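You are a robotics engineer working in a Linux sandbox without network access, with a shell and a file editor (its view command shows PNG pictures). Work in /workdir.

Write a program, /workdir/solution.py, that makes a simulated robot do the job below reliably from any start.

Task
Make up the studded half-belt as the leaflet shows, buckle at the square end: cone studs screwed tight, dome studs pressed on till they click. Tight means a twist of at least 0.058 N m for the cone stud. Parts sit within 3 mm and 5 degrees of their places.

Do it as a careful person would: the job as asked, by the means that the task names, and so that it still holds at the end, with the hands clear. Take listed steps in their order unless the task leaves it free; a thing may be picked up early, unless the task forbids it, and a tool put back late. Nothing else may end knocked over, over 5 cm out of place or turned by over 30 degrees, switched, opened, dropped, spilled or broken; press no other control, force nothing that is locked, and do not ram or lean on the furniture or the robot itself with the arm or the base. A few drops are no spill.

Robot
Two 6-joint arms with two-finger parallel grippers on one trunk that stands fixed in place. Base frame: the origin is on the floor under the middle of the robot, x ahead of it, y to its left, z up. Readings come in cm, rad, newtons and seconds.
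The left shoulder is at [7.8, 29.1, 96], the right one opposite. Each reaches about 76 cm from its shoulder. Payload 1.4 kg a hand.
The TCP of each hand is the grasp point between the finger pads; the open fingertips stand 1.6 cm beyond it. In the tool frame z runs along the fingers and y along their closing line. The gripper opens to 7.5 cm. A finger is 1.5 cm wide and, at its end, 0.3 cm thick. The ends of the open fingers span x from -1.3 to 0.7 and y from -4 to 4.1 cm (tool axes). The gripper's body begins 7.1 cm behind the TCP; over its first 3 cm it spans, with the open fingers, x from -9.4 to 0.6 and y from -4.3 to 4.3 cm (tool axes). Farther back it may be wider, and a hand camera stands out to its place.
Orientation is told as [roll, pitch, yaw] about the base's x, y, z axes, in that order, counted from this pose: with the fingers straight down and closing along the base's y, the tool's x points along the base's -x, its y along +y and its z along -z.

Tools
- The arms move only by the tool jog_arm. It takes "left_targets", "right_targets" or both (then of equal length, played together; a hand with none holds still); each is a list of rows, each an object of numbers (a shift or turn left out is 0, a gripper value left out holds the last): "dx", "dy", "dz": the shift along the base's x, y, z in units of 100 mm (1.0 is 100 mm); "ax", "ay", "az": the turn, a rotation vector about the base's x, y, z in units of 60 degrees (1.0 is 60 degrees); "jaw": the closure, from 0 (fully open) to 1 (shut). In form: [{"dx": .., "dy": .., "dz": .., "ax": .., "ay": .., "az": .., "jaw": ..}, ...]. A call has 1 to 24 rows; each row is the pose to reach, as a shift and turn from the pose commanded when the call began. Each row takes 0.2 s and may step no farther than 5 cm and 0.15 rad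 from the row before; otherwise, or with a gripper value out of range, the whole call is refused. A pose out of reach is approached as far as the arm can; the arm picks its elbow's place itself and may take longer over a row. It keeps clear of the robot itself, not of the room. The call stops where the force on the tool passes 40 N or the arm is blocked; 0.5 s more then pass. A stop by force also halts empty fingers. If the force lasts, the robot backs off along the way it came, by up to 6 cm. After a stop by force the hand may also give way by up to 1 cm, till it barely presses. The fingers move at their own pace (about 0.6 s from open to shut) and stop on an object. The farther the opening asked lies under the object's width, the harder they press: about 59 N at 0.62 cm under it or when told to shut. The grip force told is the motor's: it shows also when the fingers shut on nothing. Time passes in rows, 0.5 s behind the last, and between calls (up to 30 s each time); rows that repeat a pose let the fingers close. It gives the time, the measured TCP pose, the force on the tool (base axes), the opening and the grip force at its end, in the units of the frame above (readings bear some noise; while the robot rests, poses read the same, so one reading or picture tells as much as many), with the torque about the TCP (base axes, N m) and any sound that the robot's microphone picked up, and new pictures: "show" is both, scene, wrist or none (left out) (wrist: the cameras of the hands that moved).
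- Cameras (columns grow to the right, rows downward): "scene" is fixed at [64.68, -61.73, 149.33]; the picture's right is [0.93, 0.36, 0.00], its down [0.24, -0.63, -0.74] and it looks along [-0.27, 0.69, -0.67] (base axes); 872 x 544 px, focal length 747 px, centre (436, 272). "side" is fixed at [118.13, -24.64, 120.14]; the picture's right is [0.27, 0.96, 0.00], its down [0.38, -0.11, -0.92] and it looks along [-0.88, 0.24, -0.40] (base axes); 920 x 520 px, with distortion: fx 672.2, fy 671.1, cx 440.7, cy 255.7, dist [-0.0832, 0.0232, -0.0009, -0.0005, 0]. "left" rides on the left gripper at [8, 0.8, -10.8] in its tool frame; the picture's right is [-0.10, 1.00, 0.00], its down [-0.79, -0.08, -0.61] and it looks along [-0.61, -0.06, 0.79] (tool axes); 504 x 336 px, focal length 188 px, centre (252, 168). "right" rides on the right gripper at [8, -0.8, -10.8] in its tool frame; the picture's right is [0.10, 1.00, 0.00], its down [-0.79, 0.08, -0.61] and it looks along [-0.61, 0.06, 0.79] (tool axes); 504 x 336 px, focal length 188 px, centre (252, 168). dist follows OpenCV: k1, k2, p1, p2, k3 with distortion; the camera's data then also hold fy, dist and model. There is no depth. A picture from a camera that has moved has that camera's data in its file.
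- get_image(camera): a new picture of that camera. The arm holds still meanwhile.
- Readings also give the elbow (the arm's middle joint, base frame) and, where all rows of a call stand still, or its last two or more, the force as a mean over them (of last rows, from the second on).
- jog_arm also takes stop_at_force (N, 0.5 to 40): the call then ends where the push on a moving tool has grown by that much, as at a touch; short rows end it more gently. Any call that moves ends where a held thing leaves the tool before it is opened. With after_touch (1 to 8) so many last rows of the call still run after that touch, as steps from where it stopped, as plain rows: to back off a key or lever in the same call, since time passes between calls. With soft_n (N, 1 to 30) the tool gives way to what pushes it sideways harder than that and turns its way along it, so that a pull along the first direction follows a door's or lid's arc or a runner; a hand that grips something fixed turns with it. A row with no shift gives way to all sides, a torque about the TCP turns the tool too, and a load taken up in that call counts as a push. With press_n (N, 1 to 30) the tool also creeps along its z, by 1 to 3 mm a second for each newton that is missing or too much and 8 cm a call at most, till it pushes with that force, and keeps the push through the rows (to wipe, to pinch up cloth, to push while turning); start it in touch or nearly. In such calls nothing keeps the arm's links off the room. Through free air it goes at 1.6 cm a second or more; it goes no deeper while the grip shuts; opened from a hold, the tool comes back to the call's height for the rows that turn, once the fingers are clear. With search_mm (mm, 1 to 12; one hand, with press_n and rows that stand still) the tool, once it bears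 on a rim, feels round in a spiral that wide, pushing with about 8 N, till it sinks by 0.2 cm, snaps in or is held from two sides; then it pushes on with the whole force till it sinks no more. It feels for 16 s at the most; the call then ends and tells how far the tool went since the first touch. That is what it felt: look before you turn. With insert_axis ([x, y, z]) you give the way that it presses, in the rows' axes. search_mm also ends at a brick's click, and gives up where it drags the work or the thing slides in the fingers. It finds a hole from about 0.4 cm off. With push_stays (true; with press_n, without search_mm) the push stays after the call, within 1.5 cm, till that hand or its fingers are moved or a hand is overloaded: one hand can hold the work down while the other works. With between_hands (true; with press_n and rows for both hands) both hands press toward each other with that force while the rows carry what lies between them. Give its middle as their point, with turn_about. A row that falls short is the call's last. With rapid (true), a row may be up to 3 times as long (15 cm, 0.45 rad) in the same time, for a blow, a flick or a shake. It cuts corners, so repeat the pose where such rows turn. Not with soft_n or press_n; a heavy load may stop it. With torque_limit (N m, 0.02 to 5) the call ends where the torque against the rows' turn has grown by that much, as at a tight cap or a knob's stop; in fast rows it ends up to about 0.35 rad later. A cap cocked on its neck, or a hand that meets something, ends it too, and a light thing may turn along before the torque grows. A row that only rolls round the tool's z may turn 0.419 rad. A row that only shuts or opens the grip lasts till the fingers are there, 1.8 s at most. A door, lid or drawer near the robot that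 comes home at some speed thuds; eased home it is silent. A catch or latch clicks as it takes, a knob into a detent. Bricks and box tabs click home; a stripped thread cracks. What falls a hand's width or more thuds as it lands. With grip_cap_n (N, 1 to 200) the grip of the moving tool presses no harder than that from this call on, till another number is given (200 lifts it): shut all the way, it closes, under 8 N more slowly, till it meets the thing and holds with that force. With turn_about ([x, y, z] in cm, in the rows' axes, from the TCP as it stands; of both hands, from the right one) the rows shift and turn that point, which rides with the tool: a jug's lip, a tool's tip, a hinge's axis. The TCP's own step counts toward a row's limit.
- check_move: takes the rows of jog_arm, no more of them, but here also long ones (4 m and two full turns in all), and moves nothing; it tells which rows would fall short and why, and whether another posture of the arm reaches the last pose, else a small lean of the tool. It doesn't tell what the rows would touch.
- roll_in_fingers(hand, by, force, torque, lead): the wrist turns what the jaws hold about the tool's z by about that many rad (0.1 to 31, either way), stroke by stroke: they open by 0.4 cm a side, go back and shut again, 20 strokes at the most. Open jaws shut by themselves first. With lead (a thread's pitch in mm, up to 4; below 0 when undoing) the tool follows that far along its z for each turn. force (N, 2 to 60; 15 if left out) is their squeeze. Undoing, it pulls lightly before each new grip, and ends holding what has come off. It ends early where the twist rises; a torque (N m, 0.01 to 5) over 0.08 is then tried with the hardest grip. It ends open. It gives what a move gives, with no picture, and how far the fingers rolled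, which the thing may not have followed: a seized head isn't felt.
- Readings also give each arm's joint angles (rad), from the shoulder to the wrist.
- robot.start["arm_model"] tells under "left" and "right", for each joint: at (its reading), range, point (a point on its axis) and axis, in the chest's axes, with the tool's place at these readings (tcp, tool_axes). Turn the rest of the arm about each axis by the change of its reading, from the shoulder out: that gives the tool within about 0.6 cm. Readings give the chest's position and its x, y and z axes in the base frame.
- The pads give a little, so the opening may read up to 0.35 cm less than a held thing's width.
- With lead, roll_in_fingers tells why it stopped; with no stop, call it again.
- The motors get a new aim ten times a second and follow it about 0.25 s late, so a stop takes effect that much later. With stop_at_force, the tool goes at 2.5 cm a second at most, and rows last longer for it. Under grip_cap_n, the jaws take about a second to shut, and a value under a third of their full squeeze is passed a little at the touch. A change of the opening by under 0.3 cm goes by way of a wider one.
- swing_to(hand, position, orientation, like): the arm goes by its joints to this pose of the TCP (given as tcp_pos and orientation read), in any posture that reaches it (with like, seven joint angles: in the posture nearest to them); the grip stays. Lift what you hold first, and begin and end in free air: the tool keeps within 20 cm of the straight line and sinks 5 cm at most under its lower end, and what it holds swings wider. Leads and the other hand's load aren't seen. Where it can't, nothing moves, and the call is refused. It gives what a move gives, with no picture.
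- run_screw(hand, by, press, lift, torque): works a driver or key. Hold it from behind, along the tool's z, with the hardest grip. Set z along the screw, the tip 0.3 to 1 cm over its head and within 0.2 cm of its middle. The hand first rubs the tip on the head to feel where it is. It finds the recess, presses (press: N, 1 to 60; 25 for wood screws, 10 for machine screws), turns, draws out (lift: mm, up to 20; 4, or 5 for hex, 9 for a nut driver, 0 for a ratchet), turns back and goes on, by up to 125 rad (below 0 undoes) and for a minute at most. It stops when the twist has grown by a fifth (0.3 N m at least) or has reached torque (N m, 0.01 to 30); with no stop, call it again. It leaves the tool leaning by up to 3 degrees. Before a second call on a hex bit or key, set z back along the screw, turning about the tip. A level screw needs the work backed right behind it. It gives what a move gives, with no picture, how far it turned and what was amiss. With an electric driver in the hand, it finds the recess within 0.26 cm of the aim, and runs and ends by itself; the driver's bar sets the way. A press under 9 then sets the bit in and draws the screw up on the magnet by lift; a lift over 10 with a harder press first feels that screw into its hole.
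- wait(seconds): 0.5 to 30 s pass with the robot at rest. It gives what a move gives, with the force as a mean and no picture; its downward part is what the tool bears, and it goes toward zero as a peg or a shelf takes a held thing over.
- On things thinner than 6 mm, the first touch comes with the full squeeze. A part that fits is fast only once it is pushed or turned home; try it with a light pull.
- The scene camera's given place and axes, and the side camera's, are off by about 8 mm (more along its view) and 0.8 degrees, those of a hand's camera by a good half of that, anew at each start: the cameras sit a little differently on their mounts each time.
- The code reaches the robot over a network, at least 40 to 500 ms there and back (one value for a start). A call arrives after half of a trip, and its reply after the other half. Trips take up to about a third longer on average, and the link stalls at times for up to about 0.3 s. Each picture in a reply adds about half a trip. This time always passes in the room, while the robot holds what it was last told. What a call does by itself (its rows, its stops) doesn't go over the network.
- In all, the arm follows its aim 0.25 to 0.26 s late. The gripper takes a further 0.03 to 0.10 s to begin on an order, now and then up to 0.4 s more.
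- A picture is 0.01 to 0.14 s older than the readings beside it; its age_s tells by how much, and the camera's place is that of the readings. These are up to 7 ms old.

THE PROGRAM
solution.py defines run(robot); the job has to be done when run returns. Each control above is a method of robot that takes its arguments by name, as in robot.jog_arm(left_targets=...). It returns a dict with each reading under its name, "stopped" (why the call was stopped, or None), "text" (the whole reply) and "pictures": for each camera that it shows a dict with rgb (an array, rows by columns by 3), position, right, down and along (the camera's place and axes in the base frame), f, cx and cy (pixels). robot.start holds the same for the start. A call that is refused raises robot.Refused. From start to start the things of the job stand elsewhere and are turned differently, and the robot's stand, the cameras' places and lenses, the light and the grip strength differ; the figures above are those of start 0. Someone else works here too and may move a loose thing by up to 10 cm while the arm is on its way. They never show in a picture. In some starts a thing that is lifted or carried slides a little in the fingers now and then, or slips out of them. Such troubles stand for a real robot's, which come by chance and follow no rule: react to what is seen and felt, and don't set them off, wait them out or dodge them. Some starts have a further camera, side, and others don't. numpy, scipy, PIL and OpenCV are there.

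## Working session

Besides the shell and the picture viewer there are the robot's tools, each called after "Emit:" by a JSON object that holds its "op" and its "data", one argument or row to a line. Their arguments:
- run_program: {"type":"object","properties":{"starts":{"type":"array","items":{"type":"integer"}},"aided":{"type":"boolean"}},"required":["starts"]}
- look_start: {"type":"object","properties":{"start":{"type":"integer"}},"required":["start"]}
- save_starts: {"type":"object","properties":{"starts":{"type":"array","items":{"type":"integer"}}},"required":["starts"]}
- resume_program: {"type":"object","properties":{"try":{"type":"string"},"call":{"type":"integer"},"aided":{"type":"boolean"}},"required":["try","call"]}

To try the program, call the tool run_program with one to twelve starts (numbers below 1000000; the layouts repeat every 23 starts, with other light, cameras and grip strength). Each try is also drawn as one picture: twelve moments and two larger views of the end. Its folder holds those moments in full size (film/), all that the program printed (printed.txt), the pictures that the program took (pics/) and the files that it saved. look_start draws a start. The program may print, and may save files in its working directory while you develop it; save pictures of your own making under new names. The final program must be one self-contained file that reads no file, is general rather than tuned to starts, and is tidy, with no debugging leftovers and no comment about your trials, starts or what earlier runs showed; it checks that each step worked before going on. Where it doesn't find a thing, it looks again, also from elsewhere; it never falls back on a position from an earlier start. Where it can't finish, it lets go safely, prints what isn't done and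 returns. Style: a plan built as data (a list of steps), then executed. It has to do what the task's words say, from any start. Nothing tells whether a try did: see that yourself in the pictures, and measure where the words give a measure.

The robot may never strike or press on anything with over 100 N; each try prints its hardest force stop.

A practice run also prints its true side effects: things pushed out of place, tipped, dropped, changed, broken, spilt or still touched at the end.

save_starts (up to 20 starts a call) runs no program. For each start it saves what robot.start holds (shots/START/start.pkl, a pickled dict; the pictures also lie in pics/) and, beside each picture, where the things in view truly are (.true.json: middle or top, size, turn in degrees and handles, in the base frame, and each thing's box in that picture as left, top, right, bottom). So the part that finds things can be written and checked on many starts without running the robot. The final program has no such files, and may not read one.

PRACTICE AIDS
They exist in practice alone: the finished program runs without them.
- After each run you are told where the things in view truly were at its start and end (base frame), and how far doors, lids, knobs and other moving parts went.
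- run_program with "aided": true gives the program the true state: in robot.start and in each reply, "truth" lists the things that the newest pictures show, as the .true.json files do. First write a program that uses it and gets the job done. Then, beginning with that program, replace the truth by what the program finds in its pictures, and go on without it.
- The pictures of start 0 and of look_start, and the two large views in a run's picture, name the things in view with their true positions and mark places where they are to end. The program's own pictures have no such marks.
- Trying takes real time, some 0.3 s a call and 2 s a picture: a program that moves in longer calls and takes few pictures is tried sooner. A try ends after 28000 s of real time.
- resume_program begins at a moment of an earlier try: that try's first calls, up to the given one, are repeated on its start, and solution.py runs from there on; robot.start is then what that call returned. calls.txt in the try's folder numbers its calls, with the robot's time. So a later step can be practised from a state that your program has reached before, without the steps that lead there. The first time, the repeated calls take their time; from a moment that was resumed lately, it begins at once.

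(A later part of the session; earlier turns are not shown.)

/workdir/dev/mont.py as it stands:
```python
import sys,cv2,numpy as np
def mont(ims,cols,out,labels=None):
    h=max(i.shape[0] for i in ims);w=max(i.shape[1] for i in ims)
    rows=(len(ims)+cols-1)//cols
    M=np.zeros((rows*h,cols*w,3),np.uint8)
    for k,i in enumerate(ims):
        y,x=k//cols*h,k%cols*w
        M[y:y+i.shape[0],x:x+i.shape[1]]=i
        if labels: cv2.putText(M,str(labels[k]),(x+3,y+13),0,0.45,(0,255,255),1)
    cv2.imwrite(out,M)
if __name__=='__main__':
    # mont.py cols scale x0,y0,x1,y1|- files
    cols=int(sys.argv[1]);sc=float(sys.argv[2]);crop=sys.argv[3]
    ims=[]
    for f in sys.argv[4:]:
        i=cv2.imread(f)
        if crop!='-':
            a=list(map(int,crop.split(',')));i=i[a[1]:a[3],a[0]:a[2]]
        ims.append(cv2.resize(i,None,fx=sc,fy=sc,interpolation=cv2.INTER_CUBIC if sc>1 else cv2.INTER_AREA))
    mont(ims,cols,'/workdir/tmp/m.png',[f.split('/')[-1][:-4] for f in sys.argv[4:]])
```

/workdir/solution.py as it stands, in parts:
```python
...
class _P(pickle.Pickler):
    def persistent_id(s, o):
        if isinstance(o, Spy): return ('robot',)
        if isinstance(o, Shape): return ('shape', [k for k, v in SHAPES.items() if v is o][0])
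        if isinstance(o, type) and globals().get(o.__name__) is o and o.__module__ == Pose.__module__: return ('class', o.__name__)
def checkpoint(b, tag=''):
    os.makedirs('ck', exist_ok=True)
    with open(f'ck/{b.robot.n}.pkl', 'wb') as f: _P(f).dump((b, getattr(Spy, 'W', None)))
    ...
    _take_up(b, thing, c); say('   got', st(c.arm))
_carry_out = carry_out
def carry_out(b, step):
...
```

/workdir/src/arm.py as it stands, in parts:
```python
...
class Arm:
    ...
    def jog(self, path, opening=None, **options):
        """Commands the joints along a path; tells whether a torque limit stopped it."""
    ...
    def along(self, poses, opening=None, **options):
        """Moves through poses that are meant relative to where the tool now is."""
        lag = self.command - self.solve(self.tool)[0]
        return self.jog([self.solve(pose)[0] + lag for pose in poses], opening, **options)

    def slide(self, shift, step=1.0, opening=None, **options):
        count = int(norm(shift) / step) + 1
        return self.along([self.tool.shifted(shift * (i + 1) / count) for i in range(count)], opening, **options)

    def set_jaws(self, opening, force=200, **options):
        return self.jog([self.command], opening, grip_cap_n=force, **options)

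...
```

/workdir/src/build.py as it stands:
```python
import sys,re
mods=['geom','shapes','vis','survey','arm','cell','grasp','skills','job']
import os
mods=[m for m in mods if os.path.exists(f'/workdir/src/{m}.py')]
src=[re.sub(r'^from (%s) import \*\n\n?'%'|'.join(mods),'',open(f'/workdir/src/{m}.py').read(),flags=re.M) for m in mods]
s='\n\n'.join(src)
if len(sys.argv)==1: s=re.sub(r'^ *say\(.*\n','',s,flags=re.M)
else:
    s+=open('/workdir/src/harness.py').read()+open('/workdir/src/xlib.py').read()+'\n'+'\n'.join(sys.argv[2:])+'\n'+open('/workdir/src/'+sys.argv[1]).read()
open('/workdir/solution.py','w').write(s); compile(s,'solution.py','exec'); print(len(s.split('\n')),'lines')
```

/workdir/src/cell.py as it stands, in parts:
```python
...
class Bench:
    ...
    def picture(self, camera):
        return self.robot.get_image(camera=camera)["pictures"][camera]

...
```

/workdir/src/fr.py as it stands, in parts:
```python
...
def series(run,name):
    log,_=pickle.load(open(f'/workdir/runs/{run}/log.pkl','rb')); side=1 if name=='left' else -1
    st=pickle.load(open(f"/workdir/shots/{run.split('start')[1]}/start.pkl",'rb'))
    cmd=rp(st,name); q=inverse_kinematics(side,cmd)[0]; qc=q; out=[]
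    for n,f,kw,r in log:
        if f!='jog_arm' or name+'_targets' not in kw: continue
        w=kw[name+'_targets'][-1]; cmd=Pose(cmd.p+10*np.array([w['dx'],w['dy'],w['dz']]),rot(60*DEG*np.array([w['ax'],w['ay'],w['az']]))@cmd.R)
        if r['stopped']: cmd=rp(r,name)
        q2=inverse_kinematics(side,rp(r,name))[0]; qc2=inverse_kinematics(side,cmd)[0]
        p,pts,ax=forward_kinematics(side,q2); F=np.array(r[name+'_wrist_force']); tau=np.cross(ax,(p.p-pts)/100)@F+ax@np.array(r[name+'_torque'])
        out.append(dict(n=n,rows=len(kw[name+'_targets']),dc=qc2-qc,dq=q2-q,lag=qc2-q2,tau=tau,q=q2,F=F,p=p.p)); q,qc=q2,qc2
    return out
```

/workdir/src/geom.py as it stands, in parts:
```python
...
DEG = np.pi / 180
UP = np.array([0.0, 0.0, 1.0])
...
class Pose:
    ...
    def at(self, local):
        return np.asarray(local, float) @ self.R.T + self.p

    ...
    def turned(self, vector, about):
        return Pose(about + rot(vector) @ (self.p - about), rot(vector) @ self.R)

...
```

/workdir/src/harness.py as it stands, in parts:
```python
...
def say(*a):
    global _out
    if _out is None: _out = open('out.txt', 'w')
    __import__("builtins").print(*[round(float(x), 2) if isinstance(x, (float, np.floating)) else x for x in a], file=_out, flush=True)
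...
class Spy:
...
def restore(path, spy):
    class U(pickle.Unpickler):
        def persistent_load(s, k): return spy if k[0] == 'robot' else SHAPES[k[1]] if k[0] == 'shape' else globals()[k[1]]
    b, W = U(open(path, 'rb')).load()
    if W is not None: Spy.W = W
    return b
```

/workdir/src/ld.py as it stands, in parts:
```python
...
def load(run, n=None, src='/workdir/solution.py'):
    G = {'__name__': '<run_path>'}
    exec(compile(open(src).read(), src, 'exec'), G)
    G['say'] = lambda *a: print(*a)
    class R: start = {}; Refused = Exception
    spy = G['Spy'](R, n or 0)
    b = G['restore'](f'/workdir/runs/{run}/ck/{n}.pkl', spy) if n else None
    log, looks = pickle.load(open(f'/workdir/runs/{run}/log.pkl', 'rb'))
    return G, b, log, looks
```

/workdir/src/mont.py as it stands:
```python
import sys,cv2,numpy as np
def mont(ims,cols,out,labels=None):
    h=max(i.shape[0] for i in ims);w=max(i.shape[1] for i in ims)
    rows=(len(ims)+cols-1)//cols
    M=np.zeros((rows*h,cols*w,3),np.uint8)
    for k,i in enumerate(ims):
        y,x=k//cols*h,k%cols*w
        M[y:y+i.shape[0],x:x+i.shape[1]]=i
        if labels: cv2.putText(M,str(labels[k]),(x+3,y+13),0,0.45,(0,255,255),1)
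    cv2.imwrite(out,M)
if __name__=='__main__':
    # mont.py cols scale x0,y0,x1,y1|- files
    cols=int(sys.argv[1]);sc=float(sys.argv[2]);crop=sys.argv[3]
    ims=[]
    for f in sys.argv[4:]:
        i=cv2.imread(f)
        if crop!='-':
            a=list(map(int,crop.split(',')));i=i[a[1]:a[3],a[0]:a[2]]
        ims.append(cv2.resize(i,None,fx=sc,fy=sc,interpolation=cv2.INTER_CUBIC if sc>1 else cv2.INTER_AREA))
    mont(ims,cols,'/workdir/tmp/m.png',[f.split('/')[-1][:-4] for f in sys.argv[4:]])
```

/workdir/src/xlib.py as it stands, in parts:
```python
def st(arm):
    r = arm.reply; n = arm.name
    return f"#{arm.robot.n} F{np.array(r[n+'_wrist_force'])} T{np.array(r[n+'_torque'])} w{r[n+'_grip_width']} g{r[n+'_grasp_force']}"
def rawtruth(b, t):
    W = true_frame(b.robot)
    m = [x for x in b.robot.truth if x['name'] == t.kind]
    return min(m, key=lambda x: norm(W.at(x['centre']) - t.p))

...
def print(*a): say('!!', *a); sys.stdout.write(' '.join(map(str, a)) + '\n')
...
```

View /workdir/tmp/m.png

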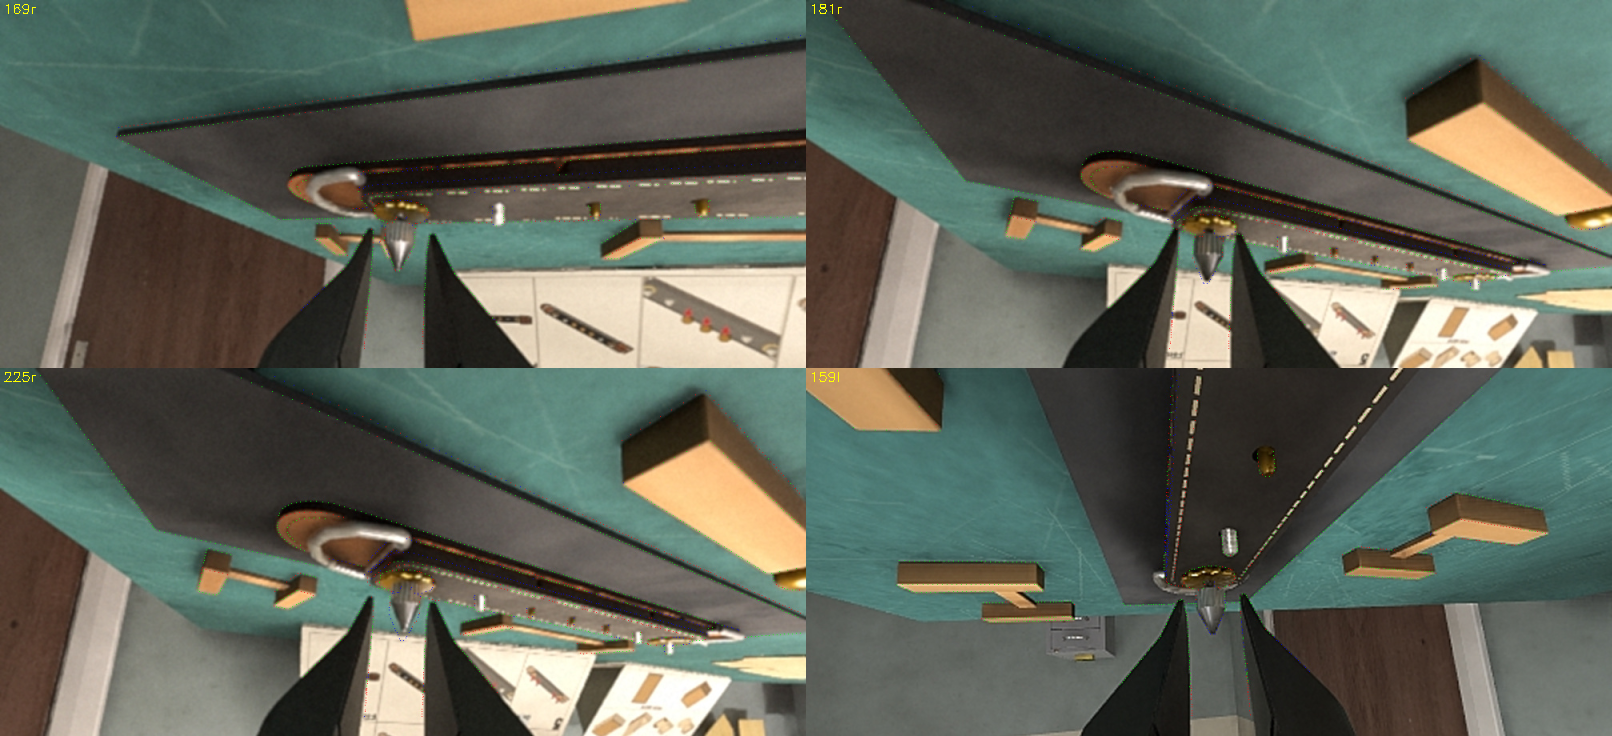

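```bash
cd /workdir; ls runs | tr '\n' ' '; ls dev
```

```text
003_start18 004_start0 005_start0 006_start0 007_start0 008_start0 009_start0 010_start0 011_start0 012_start0 013_start0 014_start0 015_start0 016_start0 017_start0 018_start0 018_start18 019_start0 019_start18 020_start0 020_start18 020_start3 020_start6 021_start18 022_start18 023_start18 024_start0 024_start18 024_start3 024_start6 bundle.py
dbg.py
e1.py
e2.py
e3.py
exp_base.py
fing.py
kin.py
mont.py
t1.py
t2.py
t3.py
t4.py
t5.py
t6.py
t7.py
t8.py
t9.py
vis.py
```

```bash
cd /workdir; grep -E 'stroke' runs/024_start6/out.txt | sed -n '20,32p' | cut -c1-200; grep -l press_n runs/*/calls.txt | head -20; sed -n '228,252p' runs/024_start6/calls.txt | cut -c1-200
```

```text
    stroke 20 False False 79.97 4.44 [-0.02  0.16 -0.07] #217 F[ 6.3  3.7 -1.8] T[-0.01 -0.01  0.04] w1.23 g20.8
    stroke 21 False False 79.87 4.66 [-0.14  0.15 -0.09] #219 F[-1.1 -1.6 -2. ] T[-0.02 -0.08  0.04] w1.23 g21.3
    stroke 22 False False 79.83 4.89 [-0.07 -0.25  0.04] #221 F[-5.2 -3.6 -1.5] T[ 0.02 -0.01  0.02] w1.23 g20.9
    stroke 23 False False 80.31 5.11 [0.14 0.   0.17] #223 F[-6.5 -5.   0.6] T[0.07 0.   0.03] w1.23 g21.4
    stroke 24 False False 79.93 5.33 [ 0.07 -0.01  0.  ] #228 F[-6.  -5.7 -0.8] T[-0.03 -0.06 -0.01] w1.23 g20.4
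    stroke 25 False False 80.17 5.55 [-0.14 -0.04 -0.11] #230 F[-1.6 -3.2 -1.3] T[0.03 0.02 0.02] w2.27 g23.3
    stroke 26 False False 79.52 5.78 [-0.06  0.04  0.02] #232 F[-6.4 -4.6 -1. ] T[-0.06 -0.12  0.04] w1.23 g21.2
    stroke 27 False True 24.03 5.84 [-0.01  0.1  -0.11] #234 F[-5.7 -2.4 -0.1] T[ 0.01 -0.03 -0.06] w1.23 g21.2
    stroke 28 True False 53.29 5.99 [0.07 0.06 0.1 ] #239 F[ 3.4  0.5 -2.1] T[-0.03 -0.05  0.11] w1.18 g58.5
    stroke 29 False True 22.87 6.05 [ 0.01  0.34 -0.12] #241 F[-5.  -2.8  0.6] T[ 0.05 -0.08 -0.07] w1.23 g22.6
    stroke 30 True False 53.91 6.2 [-0.21  0.12  0.09] #246 F[-6.3 -3.7 -1.3] T[-0.02 -0.08  0.06] w1.18 g59.1
    stroke 31 False True 4.91 6.22 [-0.34  0.03 -0.15] #248 F[-9.8 -3.2  0.5] T[ 0.02  0.   -0.07] w1.26 g20.6
228 558.4 s jog_arm
229 561.4 s jog_arm
230 564.3 s jog_arm
231 567.3 s jog_arm
232 572.2 s jog_arm
233 575.3 s jog_arm
234 578.1 s jog_arm
235 580.2 s jog_arm
236 580.6 s get_image
237 583.2 s jog_arm
238 585.3 s jog_arm
239 594.0 s jog_arm
240 596.4 s jog_arm
241 599.2 s jog_arm
242 601.2 s jog_arm
243 601.6 s get_image
244 604.4 s jog_arm
245 606.5 s jog_arm
246 614.8 s jog_arm
247 617.7 s jog_arm
248 620.5 s jog_arm
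249 622.6 s jog_arm
250 623.1 s get_image
251 625.1 s jog_arm
252 627.0 s jog_arm
```

```bash
cd /workdir/src; ls ../runs/024_start6/pics | sed -n '60,100p' | tr '\n' ' '; python mont.py 2 0.8 - ../runs/024_start6/v/236r.jpg ../runs/024_start6/v/243r.jpg; python - <<'P'
import pickle,numpy as np
log,looks=pickle.load(open('/workdir/runs/024_start6/log.pkl','rb'))
for n,name,kw,r in log:
    if 231<=n<=250 and name=='jog_arm':
        rows=kw['right_targets']
        print(n,len(rows),{k:v for k,v in kw.items() if 'targets' not in k and k!='show'},r['right_tcp_pos'],r['right_wrist_force'],r['right_torque'],'dz',np.round([x['dz']*10 for x in rows][:4],2),round(rows[-1]['dz']*10,2))
P
```

```text
096_left.png 099_left.json 099_left.png 102_left.json 102_left.png 112_left.json 112_left.png 114_left.json 114_left.png 115_left.json 115_left.png 118_left.json 118_left.png 121_left.json 121_left.png 123_left.json 123_left.png 125_left.json 125_left.png 132_left.json 132_left.png 134_left.json 134_left.png 135_left.json 135_left.png 138_left.json 138_left.png 141_left.json 141_left.png 143_left.json 143_left.png 146_left.json 146_left.png 151_left.json 151_left.png 153_left.json 153_left.png 154_left.json 154_left.png 158_left.json 158_left.png 231 8 {'rapid': True} [61.01, -2.58, 77.72] [-6.9, -2.6, 1.0] [-0.05, 0.0, -0.08] dz [0.   0.13 0.05 0.02] -0.05
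232 9 {'grip_cap_n': 25, 'rapid': True, 'torque_limit': 0.05} [60.76, -1.65, 77.52] [-6.4, -4.6, -1.0] [-0.06, -0.12, 0.04] dz [ 0.   -0.47 -0.51 -0.54] 0.16
233 8 {'rapid': True} [61.05, -2.51, 77.56] [-5.4, -1.5, 1.7] [-0.03, 0.0, -0.04] dz [ 0.   -0.04 -0.13 -0.18] -0.28
234 9 {'grip_cap_n': 25, 'rapid': True, 'torque_limit': 0.05} [60.86, -2.23, 77.34] [-5.7, -2.4, -0.1] [0.01, -0.03, -0.06] dz [ 0.   -0.37 -0.42 -0.45] 0.25
235 3 {'rapid': True} [60.81, -2.29, 77.58] [-4.4, -1.6, 1.5] [0.0, -0.01, -0.05] dz [0.   0.31 0.09] 0.09
237 6 {} [60.93, -2.29, 77.54] [-2.4, -1.7, 1.9] [-0.01, 0.05, -0.01] dz [0.94 0.74 0.54 0.35] -0.05
238 6 {} [60.99, -2.43, 77.52] [-0.2, 0.1, 2.1] [0.01, 0.06, 0.05] dz [0.99 0.79 0.59 0.39] -0.01
239 22 {'grip_cap_n': 200, 'rapid': False, 'torque_limit': 0.11} [60.89, -1.83, 77.52] [3.4, 0.5, -2.1] [-0.03, -0.05, 0.11] dz [ 0.   -0.42 -0.4  -0.39] 0.32
240 7 {'rapid': True} [61.02, -2.42, 77.53] [-10.0, -2.9, -0.1] [-0.01, 0.0, -0.04] dz [ 0.   -0.06 -0.11 -0.11] -0.16
241 9 {'grip_cap_n': 25, 'rapid': True, 'torque_limit': 0.05} [61.16, -2.09, 77.34] [-5.0, -2.8, 0.6] [0.05, -0.08, -0.07] dz [ 0.   -0.33 -0.45 -0.51] 0.17
242 3 {'rapid': True} [61.0, -2.46, 77.67] [4.1, 1.3, -0.2] [-0.02, 0.04, -0.08] dz [0.   0.38 0.18] 0.18
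244 6 {} [61.05, -2.57, 77.63] [-5.3, -2.3, 1.5] [-0.01, 0.02, 0.03] dz [0.97 0.77 0.57 0.37] -0.03
245 6 {} [61.14, -2.48, 77.58] [-8.2, -3.2, 1.7] [0.01, 0.02, 0.0] dz [1.   0.81 0.61 0.41] 0.01
246 22 {'grip_cap_n': 200, 'rapid': False, 'torque_limit': 0.11} [60.85, -1.61, 77.58] [-6.3, -3.7, -1.3] [-0.02, -0.08, 0.06] dz [ 0.   -0.39 -0.4  -0.4 ] 0.16
247 7 {'rapid': True} [61.31, -2.47, 77.81] [-1.0, 0.8, 1.0] [-0.01, 0.01, -0.01] dz [ 0.   -0.03 -0.05 -0.03] -0.06
248 9 {'grip_cap_n': 25, 'rapid': True, 'torque_limit': 0.05} [60.98, -2.22, 77.57] [-9.8, -3.2, 0.5] [0.02, 0.0, -0.07] dz [ 0.   -0.5  -0.57 -0.64] 0.05
249 3 {'rapid': True} [60.88, -2.48, 77.28] [-5.2, -1.9, -0.1] [-0.01, -0.07, 0.05] dz [ 0.    0.13 -0.13] -0.13
```

View /workdir/tmp/m.png

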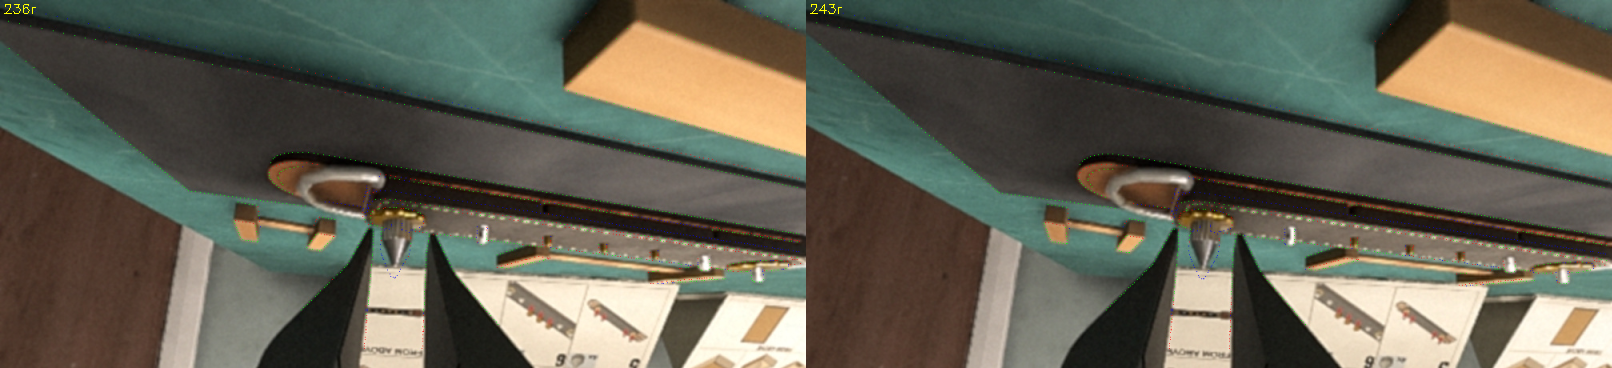

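```bash
cd /workdir/src; ls ../runs/024_start6/pics | grep -E '^2[45].*png' | tr '\n' ' '; python mont.py 2 1 - ../runs/024_start6/pics/25[0-4]*.png; cat x3.py x4.py | head -50
```

```text
252_right.png def st(arm):
    r = arm.reply; n = arm.name
    return f"#{arm.robot.n} F{np.array(r[n+'_wrist_force'])} T{np.array(r[n+'_torque'])} w{r[n+'_grip_width']} g{r[n+'_grasp_force']}"
def run(robot):
    b = restore(f'/workdir/runs/{CK[0]}/ck/{CK[1]}.pkl', Spy(robot, CK[1]))
    arm = b.arms[0]; t = arm.held
    seat = Pose([0, 0, BACKING_TOP], rot(round(t.yaw / np.pi) * np.pi * UP))
    arm.slide(2.5 * UP); p0 = arm.tool.p.copy()
    for name, d, n in (('still', 0 * UP, 4), ('down', -0.1 * UP, 12), ('y', np.array([0, .03, 0]), 12), ('-y', np.array([0, -.03, 0]), 12)):
        out = []
        for k in range(n):
            arm.slide(d); out.append((arm.tool.p - p0) * 10)
        say(name, '\n', np.array(out).T)
    for o in ([0.12, 0, 0], [0, 0.15, 0], [0, -0.22, 0]):
        hover(b, arm, seat.shifted(o), 2.27 + .25 - BACKING_TOP)
        for k in range(2):
            s = arm.slide(-0.45 * UP, 0.3, stop_at_force=6); say('down', bool(s), st(arm), *misfit(t, b.strap @ seat))
            if s: break
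        b.strap.cov = b.strap.cov + flat(0.1, 0.5, b.strap)
        b.look(arm); say('    off', *misfit(t, b.strap @ seat), b.strap.p)
        arm.slide(1.5 * UP, 0.5)
def run(robot):
    spy = Spy(robot); a = Arm(spy, 'left')
    rnd = np.random.default_rng(0)
    for q3 in (0.8,):
        q = np.array([0.0, 1.41 - q3 / 2, q3, 0, 1.5, 0]); q[3] = np.pi - 0.6 - q[1] - q[2]; q[0] = 0.4
        a.jog([q]); P = forward_kinematics(1, q)[0]; A = rot(-0.4 * UP)
        ik = lambda d: inverse_kinematics(1, P.shifted(A @ d))[0]
        pos = lambda: (forward_kinematics(1, a.joints)[0].p - P.p) @ A
        for mode, hs, cont in (('plain', [0], [[-.25], [-.5]]), ('quick', [1, 1, .5, 0], [[-.5]]), ('slow', [1, .8, .6, .4, .2, 0], [[-.15, -.3], [-.45, -.6]]), ('slower', [.6, .6, .5, .4, .3, .2, .1, 0], [[-.1, -.2, -.3], [-.4, -.5, -.6]])):
            E = []
            for i in range(9):
                d = rnd.normal(0, 0.15, 3); a.jog([ik(d + h * UP) for h in hs]); e = [pos() - d]
                for c in cont: a.jog([ik(d + h * UP) for h in c]); e.append(pos() - d - c[-1] * UP - e[0])
                E.append(np.concatenate(e))
            say(mode, np.mean(E, 0), np.std(E, 0))
```

View /workdir/tmp/m.png

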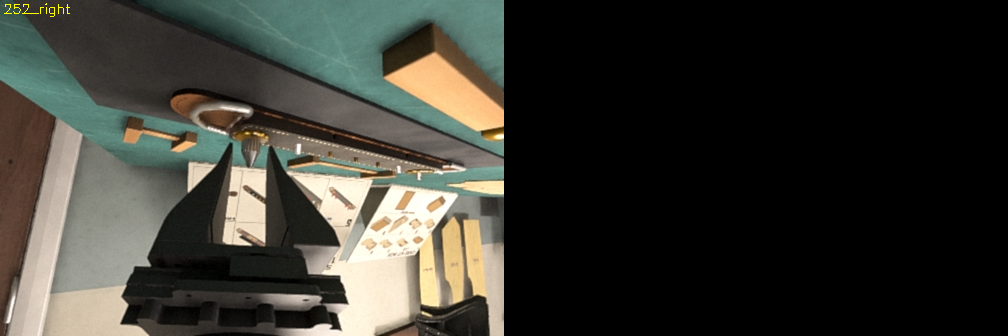

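```bash
cd /workdir/src; ls ../runs/024_start6/pics | grep -E '^2[5-9].*png' | tr '\n' ' '; python mont.py 3 1 - $(ls ../runs/024_start6/pics/2[7-8]*.png | head -6)
```

```text
252_right.png 267_right.png 279_right.png 287_right.png 295_right.png 299_scene.png 
```

View /workdir/tmp/m.png

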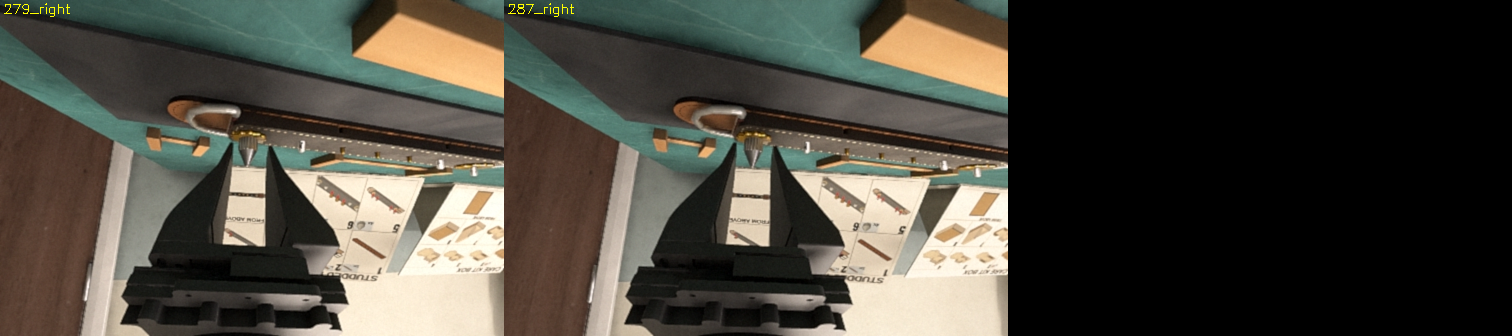

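```bash
cd /workdir/src; python - <<'P'
import cv2,numpy as np
a=cv2.imread('../runs/024_start6/pics/295_right.png'); b=cv2.imread('../runs/024_start6/pics/299_scene.png')
a=cv2.resize(a,(816,544)); cv2.imwrite('/workdir/tmp/m.png',np.hstack([a,b]))
P
```

```text
(no output)
```

View /workdir/tmp/m.png

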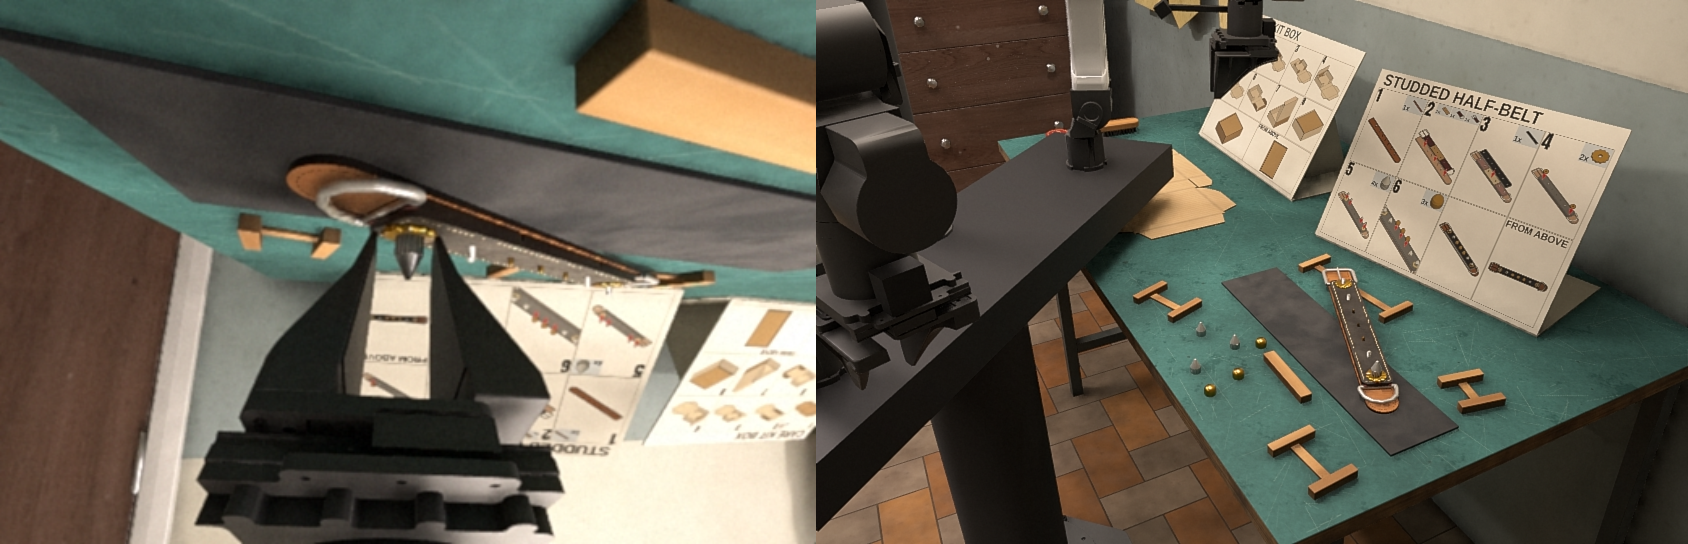

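```bash
cd /workdir; ls runs/024_start6; cat runs/024_start6/pics/295_right.json | head -c 700; echo; ls runs/024_start6/pics | head -12 | tr '\n' ' '; df -h . | tail -1; python - <<'P'
import pickle,numpy as np
log,looks=pickle.load(open('/workdir/runs/024_start6/log.pkl','rb'))
t={n:r.get('t') for n,_,_,r in log}
print([round(t[n]-t[n-1],1) for n in range(170,234) if t[n] and t[n-1]])
print(log[1][3]['text'][-400:]); print(log[235][3])
P
```

```text
calls.txt
ck
film
film.png
log.pkl
out.txt
pics
printed.txt
solution.py
v
{"position": [53.92, -13.75, 79.67], "right": [-0.8533, 0.5207, -0.0255], "down": [0.0598, 0.1463, 0.9874], "along": [0.5179, 0.8411, -0.156], "f": 187.7, "cx": 252.0, "cy": 168.0, "age_s": 0.025}
000_left.json 000_left.png 000_right.json 000_right.png 000_scene.json 000_scene.png 000_side.json 000_side.png 003_scene.json 003_scene.png 006_right.json 006_right.png /dev/vda        252G  3.3G   78G   4% /
[4.2, 3.1, 5.0, 3.3, 4.5, 2.8, 4.5, 3.1, 4.2, 3.1, 2.1, 3.2, 3.1, 4.9, 3.1, 5.0, 3.2, 4.2, 2.7, 4.1, 3.1, 5.1, 3.1, 2.1, 4.1, 3.1, 4.7, 3.1, 3.3, 3.1, 4.9, 2.7, 5.1, 3.1, 4.6, 3.2, 3.4, 3.1, 4.6, 3.3, 5.5, 3.5, 4.9, 2.6, 4.7, 2.9, 5.7, 3.1, 2.2, 4.1, 3.0, 2.9, 3.0, 4.9, 3.1]
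.004, 0.009, -0.45]
right_wrist_force: [-1.5, 0.6, -1.7]
right_torque: [0.01, 0.01, 0.03]
right_grip_width: 7.5
right_grasp_force: 0.0
right_joint angles: [-0.45, 0.005, 0.0, 1.794, 1.349, 1.574, 0.0]
right_elbow: [7.92, -30.9, 122.39]
right joints allow a turn about the tool's z of: [2.094, -2.094]
chest position: [-0.01, 0.0, 96.01]
chest axes: [[1.0, 0.0, 0.0], [0.0, 1.0, 0.0], [0.0, 0.0, 1.0]]
{'stopped': None, 'text': 'taken', 'taken': '', 'truth': [{'name': 'buckle tab', 'centre': [45.3, 14.1, 75.1], 'size': [11.8, 5.1, 0.6], 'yaw': -45.0, 'tilt': 0, 'foot_top_z': [74.8, 75.4]}, {'name': 'ring tab', 'centre': [60.5, -1.2, 75.1], 'size': [10.7, 5.2, 0.6], 'yaw': 135.0, 'tilt': 0, 'foot_top_z': [74.8, 75.4]}, {'name': 'filler strip', 'centre': [53.1, 6.3, 75.1], 'size': [9.8, 3.6, 0.6], 'yaw': -45.0, 'tilt': 0, 'foot_top_z': [74.8, 75.4]}, {'name': 'face strap', 'centre': [53.2, 6.3, 75.6], 'size': [25.2, 4.0, 0.4], 'yaw': -45.0, 'tilt': 0, 'foot_top_z': [75.4, 75.8]}, {'name': 'rosette washer', 'centre': [45.3, 14.2, 75.9], 'size': [2.6, 2.6, 0.3], 'yaw': -15.0, 'tilt': 0, 'foot_top_z': [75.8, 76.1]}, {'name': 'rosette washer', 'centre': [61.1, -1.7, 75.9], 'size': [2.6, 2.6, 0.3], 'yaw': -69.0, 'tilt': 0, 'foot_top_z': [75.7, 76.0]}, {'name': 'cone stud', 'centre': [36.1, 3.5, 75.0], 'size': [1.4, 1.4, 2.0], 'yaw': -51.0, 'tilt': 0, 'foot_top_z': [74.0, 76.0]}, {'name': 'cone stud', 'centre': [41.5, 2.0, 75.0], 'size': [1.4, 1.4, 2.0], 'yaw': -37.0, 'tilt': 0, 'foot_top_z': [74.0, 76.0]}, {'name': 'cone stud', 'centre': [38.3, -4.7, 75.0], 'size': [1.4, 1.4, 2.0], 'yaw': 61.0, 'tilt': 0, 'foot_top_z': [74.0, 76.0]}, {'name': 'cone stud', 'centre': [61.1, -1.7, 77.1], 'size': [1.4, 1.4, 2.0], 'yaw': 22.0, 'tilt': 0, 'foot_top_z': [76.0, 78.1]}, {'name': 'dome stud',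 'centre': [44.8, 3.3, 74.6], 'size': [1.6, 1.6, 1.2], 'yaw': 152.0, 'tilt': 0, 'foot_top_z': [74.0, 75.2]}, {'name': 'dome stud', 'centre': [43.9, -4.1, 74.6], 'size': [1.6, 1.6, 1.2], 'yaw': -51.0, 'tilt': 0, 'foot_top_z': [74.0, 75.2]}, {'name': 'dome stud', 'centre': [41.6, -8.3, 74.6], 'size': [1.6, 1.6, 1.2], 'yaw': -50.0, 'tilt': 0, 'foot_top_z': [74.0, 75.2]}, {'name': 'washer rest', 'centre': [50.1, -3.0, 74.6], 'size': [10.0, 1.6, 1.2], 'yaw': -47.0, 'tilt': 0, 'foot_top_z': [74.0, 75.2]}, {'name': 'backing strap', 'centre': [52.8, 6.6, 75.6], 'size': [34.6, 4.0, 2.4], 'yaw': -45.0, 'tilt': 0, 'foot_top_z': [74.4, 76.8]}, {'name': 'strap rest', 'centre': [72.7, 0.8, 74.6], 'size': [6.2, 6.0, 1.2], 'yaw': -57.0, 'tilt': 0, 'foot_top_z': [74.0, 75.2]}]}
```

```bash
cd /workdir/src; cat > rp.py <<'E'
"""replay(run, ck, stop): feeds a run's logged replies to its own code from a checkpoint till a call"""
import pickle, glob, json, os, cv2, numpy as np
class Stop(BaseException): pass
def pictures(run, log):
    files = sorted(glob.glob(f'/workdir/runs/{run}/pics/*.png'), key=lambda f: int(os.path.basename(f).split('_')[0]))
    want = [(n, kw.get('camera') or [k[:-8] for k in kw if k.endswith('_targets')][0]) for n, name, kw, r in log if name == 'get_image' or kw.get('show') == 'wrist']
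    return {n: (c, f) for (n, c), f in zip(want, files[len(files) - len(want):])}
def pic(f):
    return dict(json.load(open(f[:-3] + 'json')), rgb=cv2.imread(f)[..., ::-1].copy())
def replay(run, ck, stop, step, src=None, ckrun=None):
    src = src or f'/workdir/runs/{run}/solution.py'
    G = {'__name__': '<run_path>'}; exec(compile(open(src).read(), src, 'exec'), G)
    G['say'] = lambda *a: print(*[round(float(x), 2) if isinstance(x, (float, np.floating)) else x for x in a])
    log = pickle.load(open(f'/workdir/runs/{run}/log.pkl', 'rb'))[0]; P = pictures(run, log); L = {e[0]: e for e in log}
    os.makedirs('/workdir/tmp/rp', exist_ok=True); os.chdir('/workdir/tmp/rp')
    class R:
        start = {}; Refused = KeyError
        def __getattr__(s, name):
            def f(**kw):
                if spy.n > stop: spy.n -= 1; raise Stop
                n, nm, _, r = L[spy.n]; assert nm == name, (n, nm, name)
                return dict(r, pictures={P[n][0]: pic(P[n][1])} if n in P else {})
            return f
    spy = G['Spy'](R(), ck); b = G['restore'](f'/workdir/runs/{ckrun or run}/ck/{ck}.pkl', spy)
    try: G['_carry_out'](b, G['leaflet']()[step])
    except Stop: pass
    except G['Trouble'] as t: print('Trouble', t)
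    return G, b
E
export OPENBLAS_NUM_THREADS=1; python - <<'P' | tail -5
from rp import *
G,b=replay('024_start6',144,245,6)
os.chdir('/workdir/runs/024_start6'); G['checkpoint'](b); print(b.robot.n)
P
```

```text
    stroke 28 True False 53.29 5.99 [0.07 0.06 0.1 ] #239 F[ 3.4  0.5 -2.1] T[-0.03 -0.05  0.11] w1.18 g58.5
   #241 stopped in row 5 (right hand): the torque grew by the amount asked; the commanded pose is now the measured one
    stroke 29 False True 22.87 6.05 [ 0.01  0.34 -0.12] #241 F[-5.  -2.8  0.6] T[ 0.05 -0.08 -0.07] w1.23 g22.6
  look#243 r [-0.06 -0.01 -0.12] 0.2 M0.70  cone stud:0.2
245
```

```bash
cd /workdir/src; cat > x5.py <<'E'
def run(robot):
    spy = Spy(robot, CK[1]); b = restore(f'/workdir/runs/{CK[0]}/ck/{CK[1]}.pkl', spy)
    arm = b.arms[1]; t = b.strap.riders[-1]; y0 = arm.tool.yaw
    def rep(tag, pic=False):
        s = ''
        if pic:
            b.picture('right'); c = rawtruth(b, t); s = f"cone {c['centre']} {c['yaw']} strap {rawtruth(b, b.strap)['yaw']} tilt {rawtruth(b, b.strap)['tilt']}"
        say(tag, 't', arm.reply['t'], 'yaw', ((arm.tool.yaw - y0) / DEG + 180) % 360 - 180, arm.tool.at(1.2 * UP) - t.p, st(arm), s)
    def turn(total, step, hold=0, **o):
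        return arm.along([arm.tool] * hold + [arm.tool.turned(-a * DEG * UP, t.p) for a in np.linspace(0, total, int(abs(total) / step) + 1)[1:]], **o)
    try:
        rep('start', True)
        arm.set_jaws(0, 200); rep('closed')
        P = dict(press_n=8, insert_axis=[0, 0, -1])
        s = turn(54, 3, 4, torque_limit=0.12, **P); rep(f'pressed turn {s}', True)
        arm.jog([arm.command] * 2); rep('still')
        s = turn(15, 3, 4, torque_limit=0.12, **P); rep(f'again {s}', True)
        s = turn((arm.tool.yaw - y0) / DEG, 6, 4, **P); rep(f'undo {s}', True)
        for k in range(4):
            arm.slide(-0.3 * UP); rep('down')
        for k in range(9):
            turn(6, 3); rep('step')
        rep('end', True)
    except Exception: say(traceback.format_exc())
E
python build.py x5.py "CK=('024_start6',245)"
```

```text
1662 lines
```

Emit:
{"op": "resume_program", "data": {
  "try": "024_start6",
  "call": 245,
  "aided": true
}}

```text
start 6: the program ran to its end; ended at 634 s after 23 calls; force stops 0; side effects: belt cone d is still touched; picture: runs/025_start6/film.png
truly, at the start (base frame, cm): buckle tab middle [28.5, 9.5, 75.5], turned -25.0 degrees; ring tab middle [56.5, -16.8, 75.5], turned 140.0 degrees; filler strip middle [72.7, 0.8, 75.5], turned -57.0 degrees; face strap middle [52.7, 20.7, 75.4], turned -45.0 degrees; rosette washer middle [48.1, -0.9, 75.3], turned -47.0 degrees; rosette washer middle [52.0, -5.0, 75.3], turned -47.0 degrees; cone stud middle [36.1, 3.5, 75.0], turned -51.0 degrees; cone stud middle [41.5, 2.0, 75.0], turned -37.0 degrees; cone stud middle [38.3, -4.7, 75.0], turned 61.0 degrees; cone stud middle [46.2, -12.5, 75.0], turned 15.0 degrees; dome stud middle [44.8, 3.3, 74.6],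 turned 152.0 degrees; dome stud middle [43.9, -4.1, 74.6], turned -51.0 degrees; dome stud middle [41.6, -8.3, 74.6], turned -50.0 degrees; strap rest middle [28.6, 9.4, 74.6], turned -25.0 degrees; brown box lid flap middle [21.8, 34.1, 74.1], turned to 0.0 degrees (shut 90.0, open 0.0); backing strap middle [52.7, 6.0, 75.6], turned -45.0 degrees
truly, at the end (base frame, cm): buckle tab middle [47.9, 15.9, 75.1], turned -48.0 degrees; ring tab middle [62.0, -0.2, 75.1], turned 131.0 degrees; filler strip middle [55.2, 7.7, 75.1], turned -49.0 degrees; face strap middle [55.2, 7.7, 75.6], turned -49.0 degrees; rosette washer middle [47.8, 16.0, 75.9], turned -19.0 degrees; rosette washer middle [62.7, -0.7, 75.9], turned -74.0 degrees; cone stud middle [36.1, 3.5, 75.0], turned -51.0 degrees; cone stud middle [41.5, 2.0, 75.0], turned -37.0 degrees; cone stud middle [38.3, -4.7, 75.0], turned 61.0 degrees; cone stud middle [62.6, -0.7, 77.1], turned -60.0 degrees; dome stud middle [44.8, 3.3, 74.6], turned 152.0 degrees; dome stud middle [43.9, -4.1, 74.6], turned -51.0 degrees; dome stud middle [41.6, -8.3, 74.6], turned -50.0 degrees; strap rest middle [72.7, 0.8, 74.6], turned -57.0 degrees; backing strap middle [54.9, 8.1, 75.6], turned -49.0 degrees; washer rest middle [50.1, -3.0, 74.6], turned -47.0 degrees
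truly, parts that move: brown box lid flap turns from 90 (shut) to 0 (open) degrees: 0 at the start, 0 to 0 on the way, 0 at the end; brown box left lid wing turns from 90 (shut) to 0 (open) degrees: 0 at the start, 0 to 0 on the way, 0 at the end; brown box lid turns from 90 (shut) to 0 (open) degrees: 0 at the start, 0 to 0 on the way, 0 at the end
```

```bash
cd /workdir; cat runs/$(ls runs | tail -1)/out.txt | sed 's/  */ /g' | cut -c1-220
```

```text
start t 606.5 yaw 0.0 [-0.01 0.14 0.52] #246 F[-8.2 -3.2 1.7] T[0.01 0.02 0. ] w2.63 g0.1 cone [61.2, -1.7, 77.1] -22.0 strap -45.0 tilt 0
closed t 608.2 yaw -0.11 [-0.07 0.14 0.56] #247 F[-0.7 -1.2 1.4] T[ 0.02 0.07 -0.01] w1.23 g58.6 
 #248 stopped in row 8 (right hand): the torque grew by the amount asked; the commanded pose is now the measured one
pressed turn True t 610.9 yaw -6.89 [-0.1 0.3 0.57] #249 F[-6.9 -2.6 0.7] T[ 0.05 -0.05 -0.08] w1.18 g59.3 cone [61.4, -1.7, 77.1] -22.0 strap -45.0 tilt 1
still t 612.6 yaw -6.89 [-0.09 0.31 0.57] #250 F[-6.7 -2.8 2.7] T[ 0. 0.02 -0.02] w1.18 g58.6 
 #251 stopped in row 7 (right hand): the torque grew by the amount asked; the commanded pose is now the measured one
again True t 614.8 yaw -8.3 [-0.06 0.3 0.56] #252 F[-8.6 -3.7 2.5] T[-0.05 -0.09 -0.07] w1.18 g58.9 cone [61.4, -1.8, 77.1] -22.0 strap -44.0 tilt 0
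undo False t 617.3 yaw -0.81 [-0.15 0.57 0.39] #254 F[-2.2 -2.2 8. ] T[-0.19 0.06 -0.09] w1.18 g59.6 cone [61.6, -1.5, 77.1] -15.0 strap -43.0 tilt 0
down t 618.9 yaw -0.75 [-0.13 0.58 0.32] #255 F[-7. -2.8 10.3] T[-0.22 0.08 -0.14] w1.18 g59.4 
down t 620.0 yaw -0.62 [-0.17 0.62 0.26] #256 F[-10.1 -5.1 13.4] T[-0.2 0.02 -0.09] w1.18 g58.9 
down t 621.0 yaw -0.62 [-0.21 0.67 0.16] #257 F[-14.5 -8.5 18.1] T[-0.2 -0.18 -0.05] w1.18 g59.6 
down t 622.1 yaw -0.6 [-0.21 0.7 0.12] #258 F[-5.2 -5.1 17.3] T[-0.18 0.02 -0.01] w1.18 g58.6 
step t 623.4 yaw -4.42 [-0.13 1.14 0.2 ] #259 F[-2.8 -5.4 15.2] T[-0.07 0.01 0.18] w1.18 g58.4 
step t 624.8 yaw -10.13 [-0.03 1.19 0.24] #260 F[-2.7 -4.9 15.1] T[-0.01 0.05 0.16] w1.18 g59.1 
step t 626.3 yaw -15.85 [0.04 1.29 0.26] #261 F[-3.4 -4.6 15.7] T[0.03 0.11 0.28] w1.2 g59.4 
step t 627.5 yaw -21.34 [0.15 1.35 0.24] #262 F[-10.5 -5.3 14.3] T[0.09 0.01 0.27] w1.2 g58.6 
step t 628.8 yaw -27.2 [0.39 1.55 0.32] #263 F[-5. -3.1 11.9] T[0.02 0.12 0.31] w1.2 g59.2 
step t 630.1 yaw -32.7 [0.57 1.54 0.33] #264 F[-3.5 -1.1 12.2] T[0.16 0.16 0.31] w1.2 g58.8 
step t 631.3 yaw -38.38 [0.66 1.51 0.32] #265 F[-8.2 -4.4 11.5] T[0.08 0.2 0.45] w1.2 g59.4 
step t 632.5 yaw -44.42 [0.71 1.51 0.36] #266 F[-6.1 -3.4 8.6] T[0.07 0.02 0.35] w1.2 g58.7 
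step t 633.8 yaw -50.45 [0.83 1.54 0.39] #267 F[-6.3 -2.7 7.9] T[-0.03 0.02 0.35] w1.23 g59.1 
end t 633.8 yaw -50.45 [0.83 1.54 0.39] #268 F[-6.3 -2.7 7.9] T[-0.03 0.02 0.35] w1.23 g59.1 cone [62.6, -0.7, 77.1] -59.0 strap -49.0 tilt 0
```

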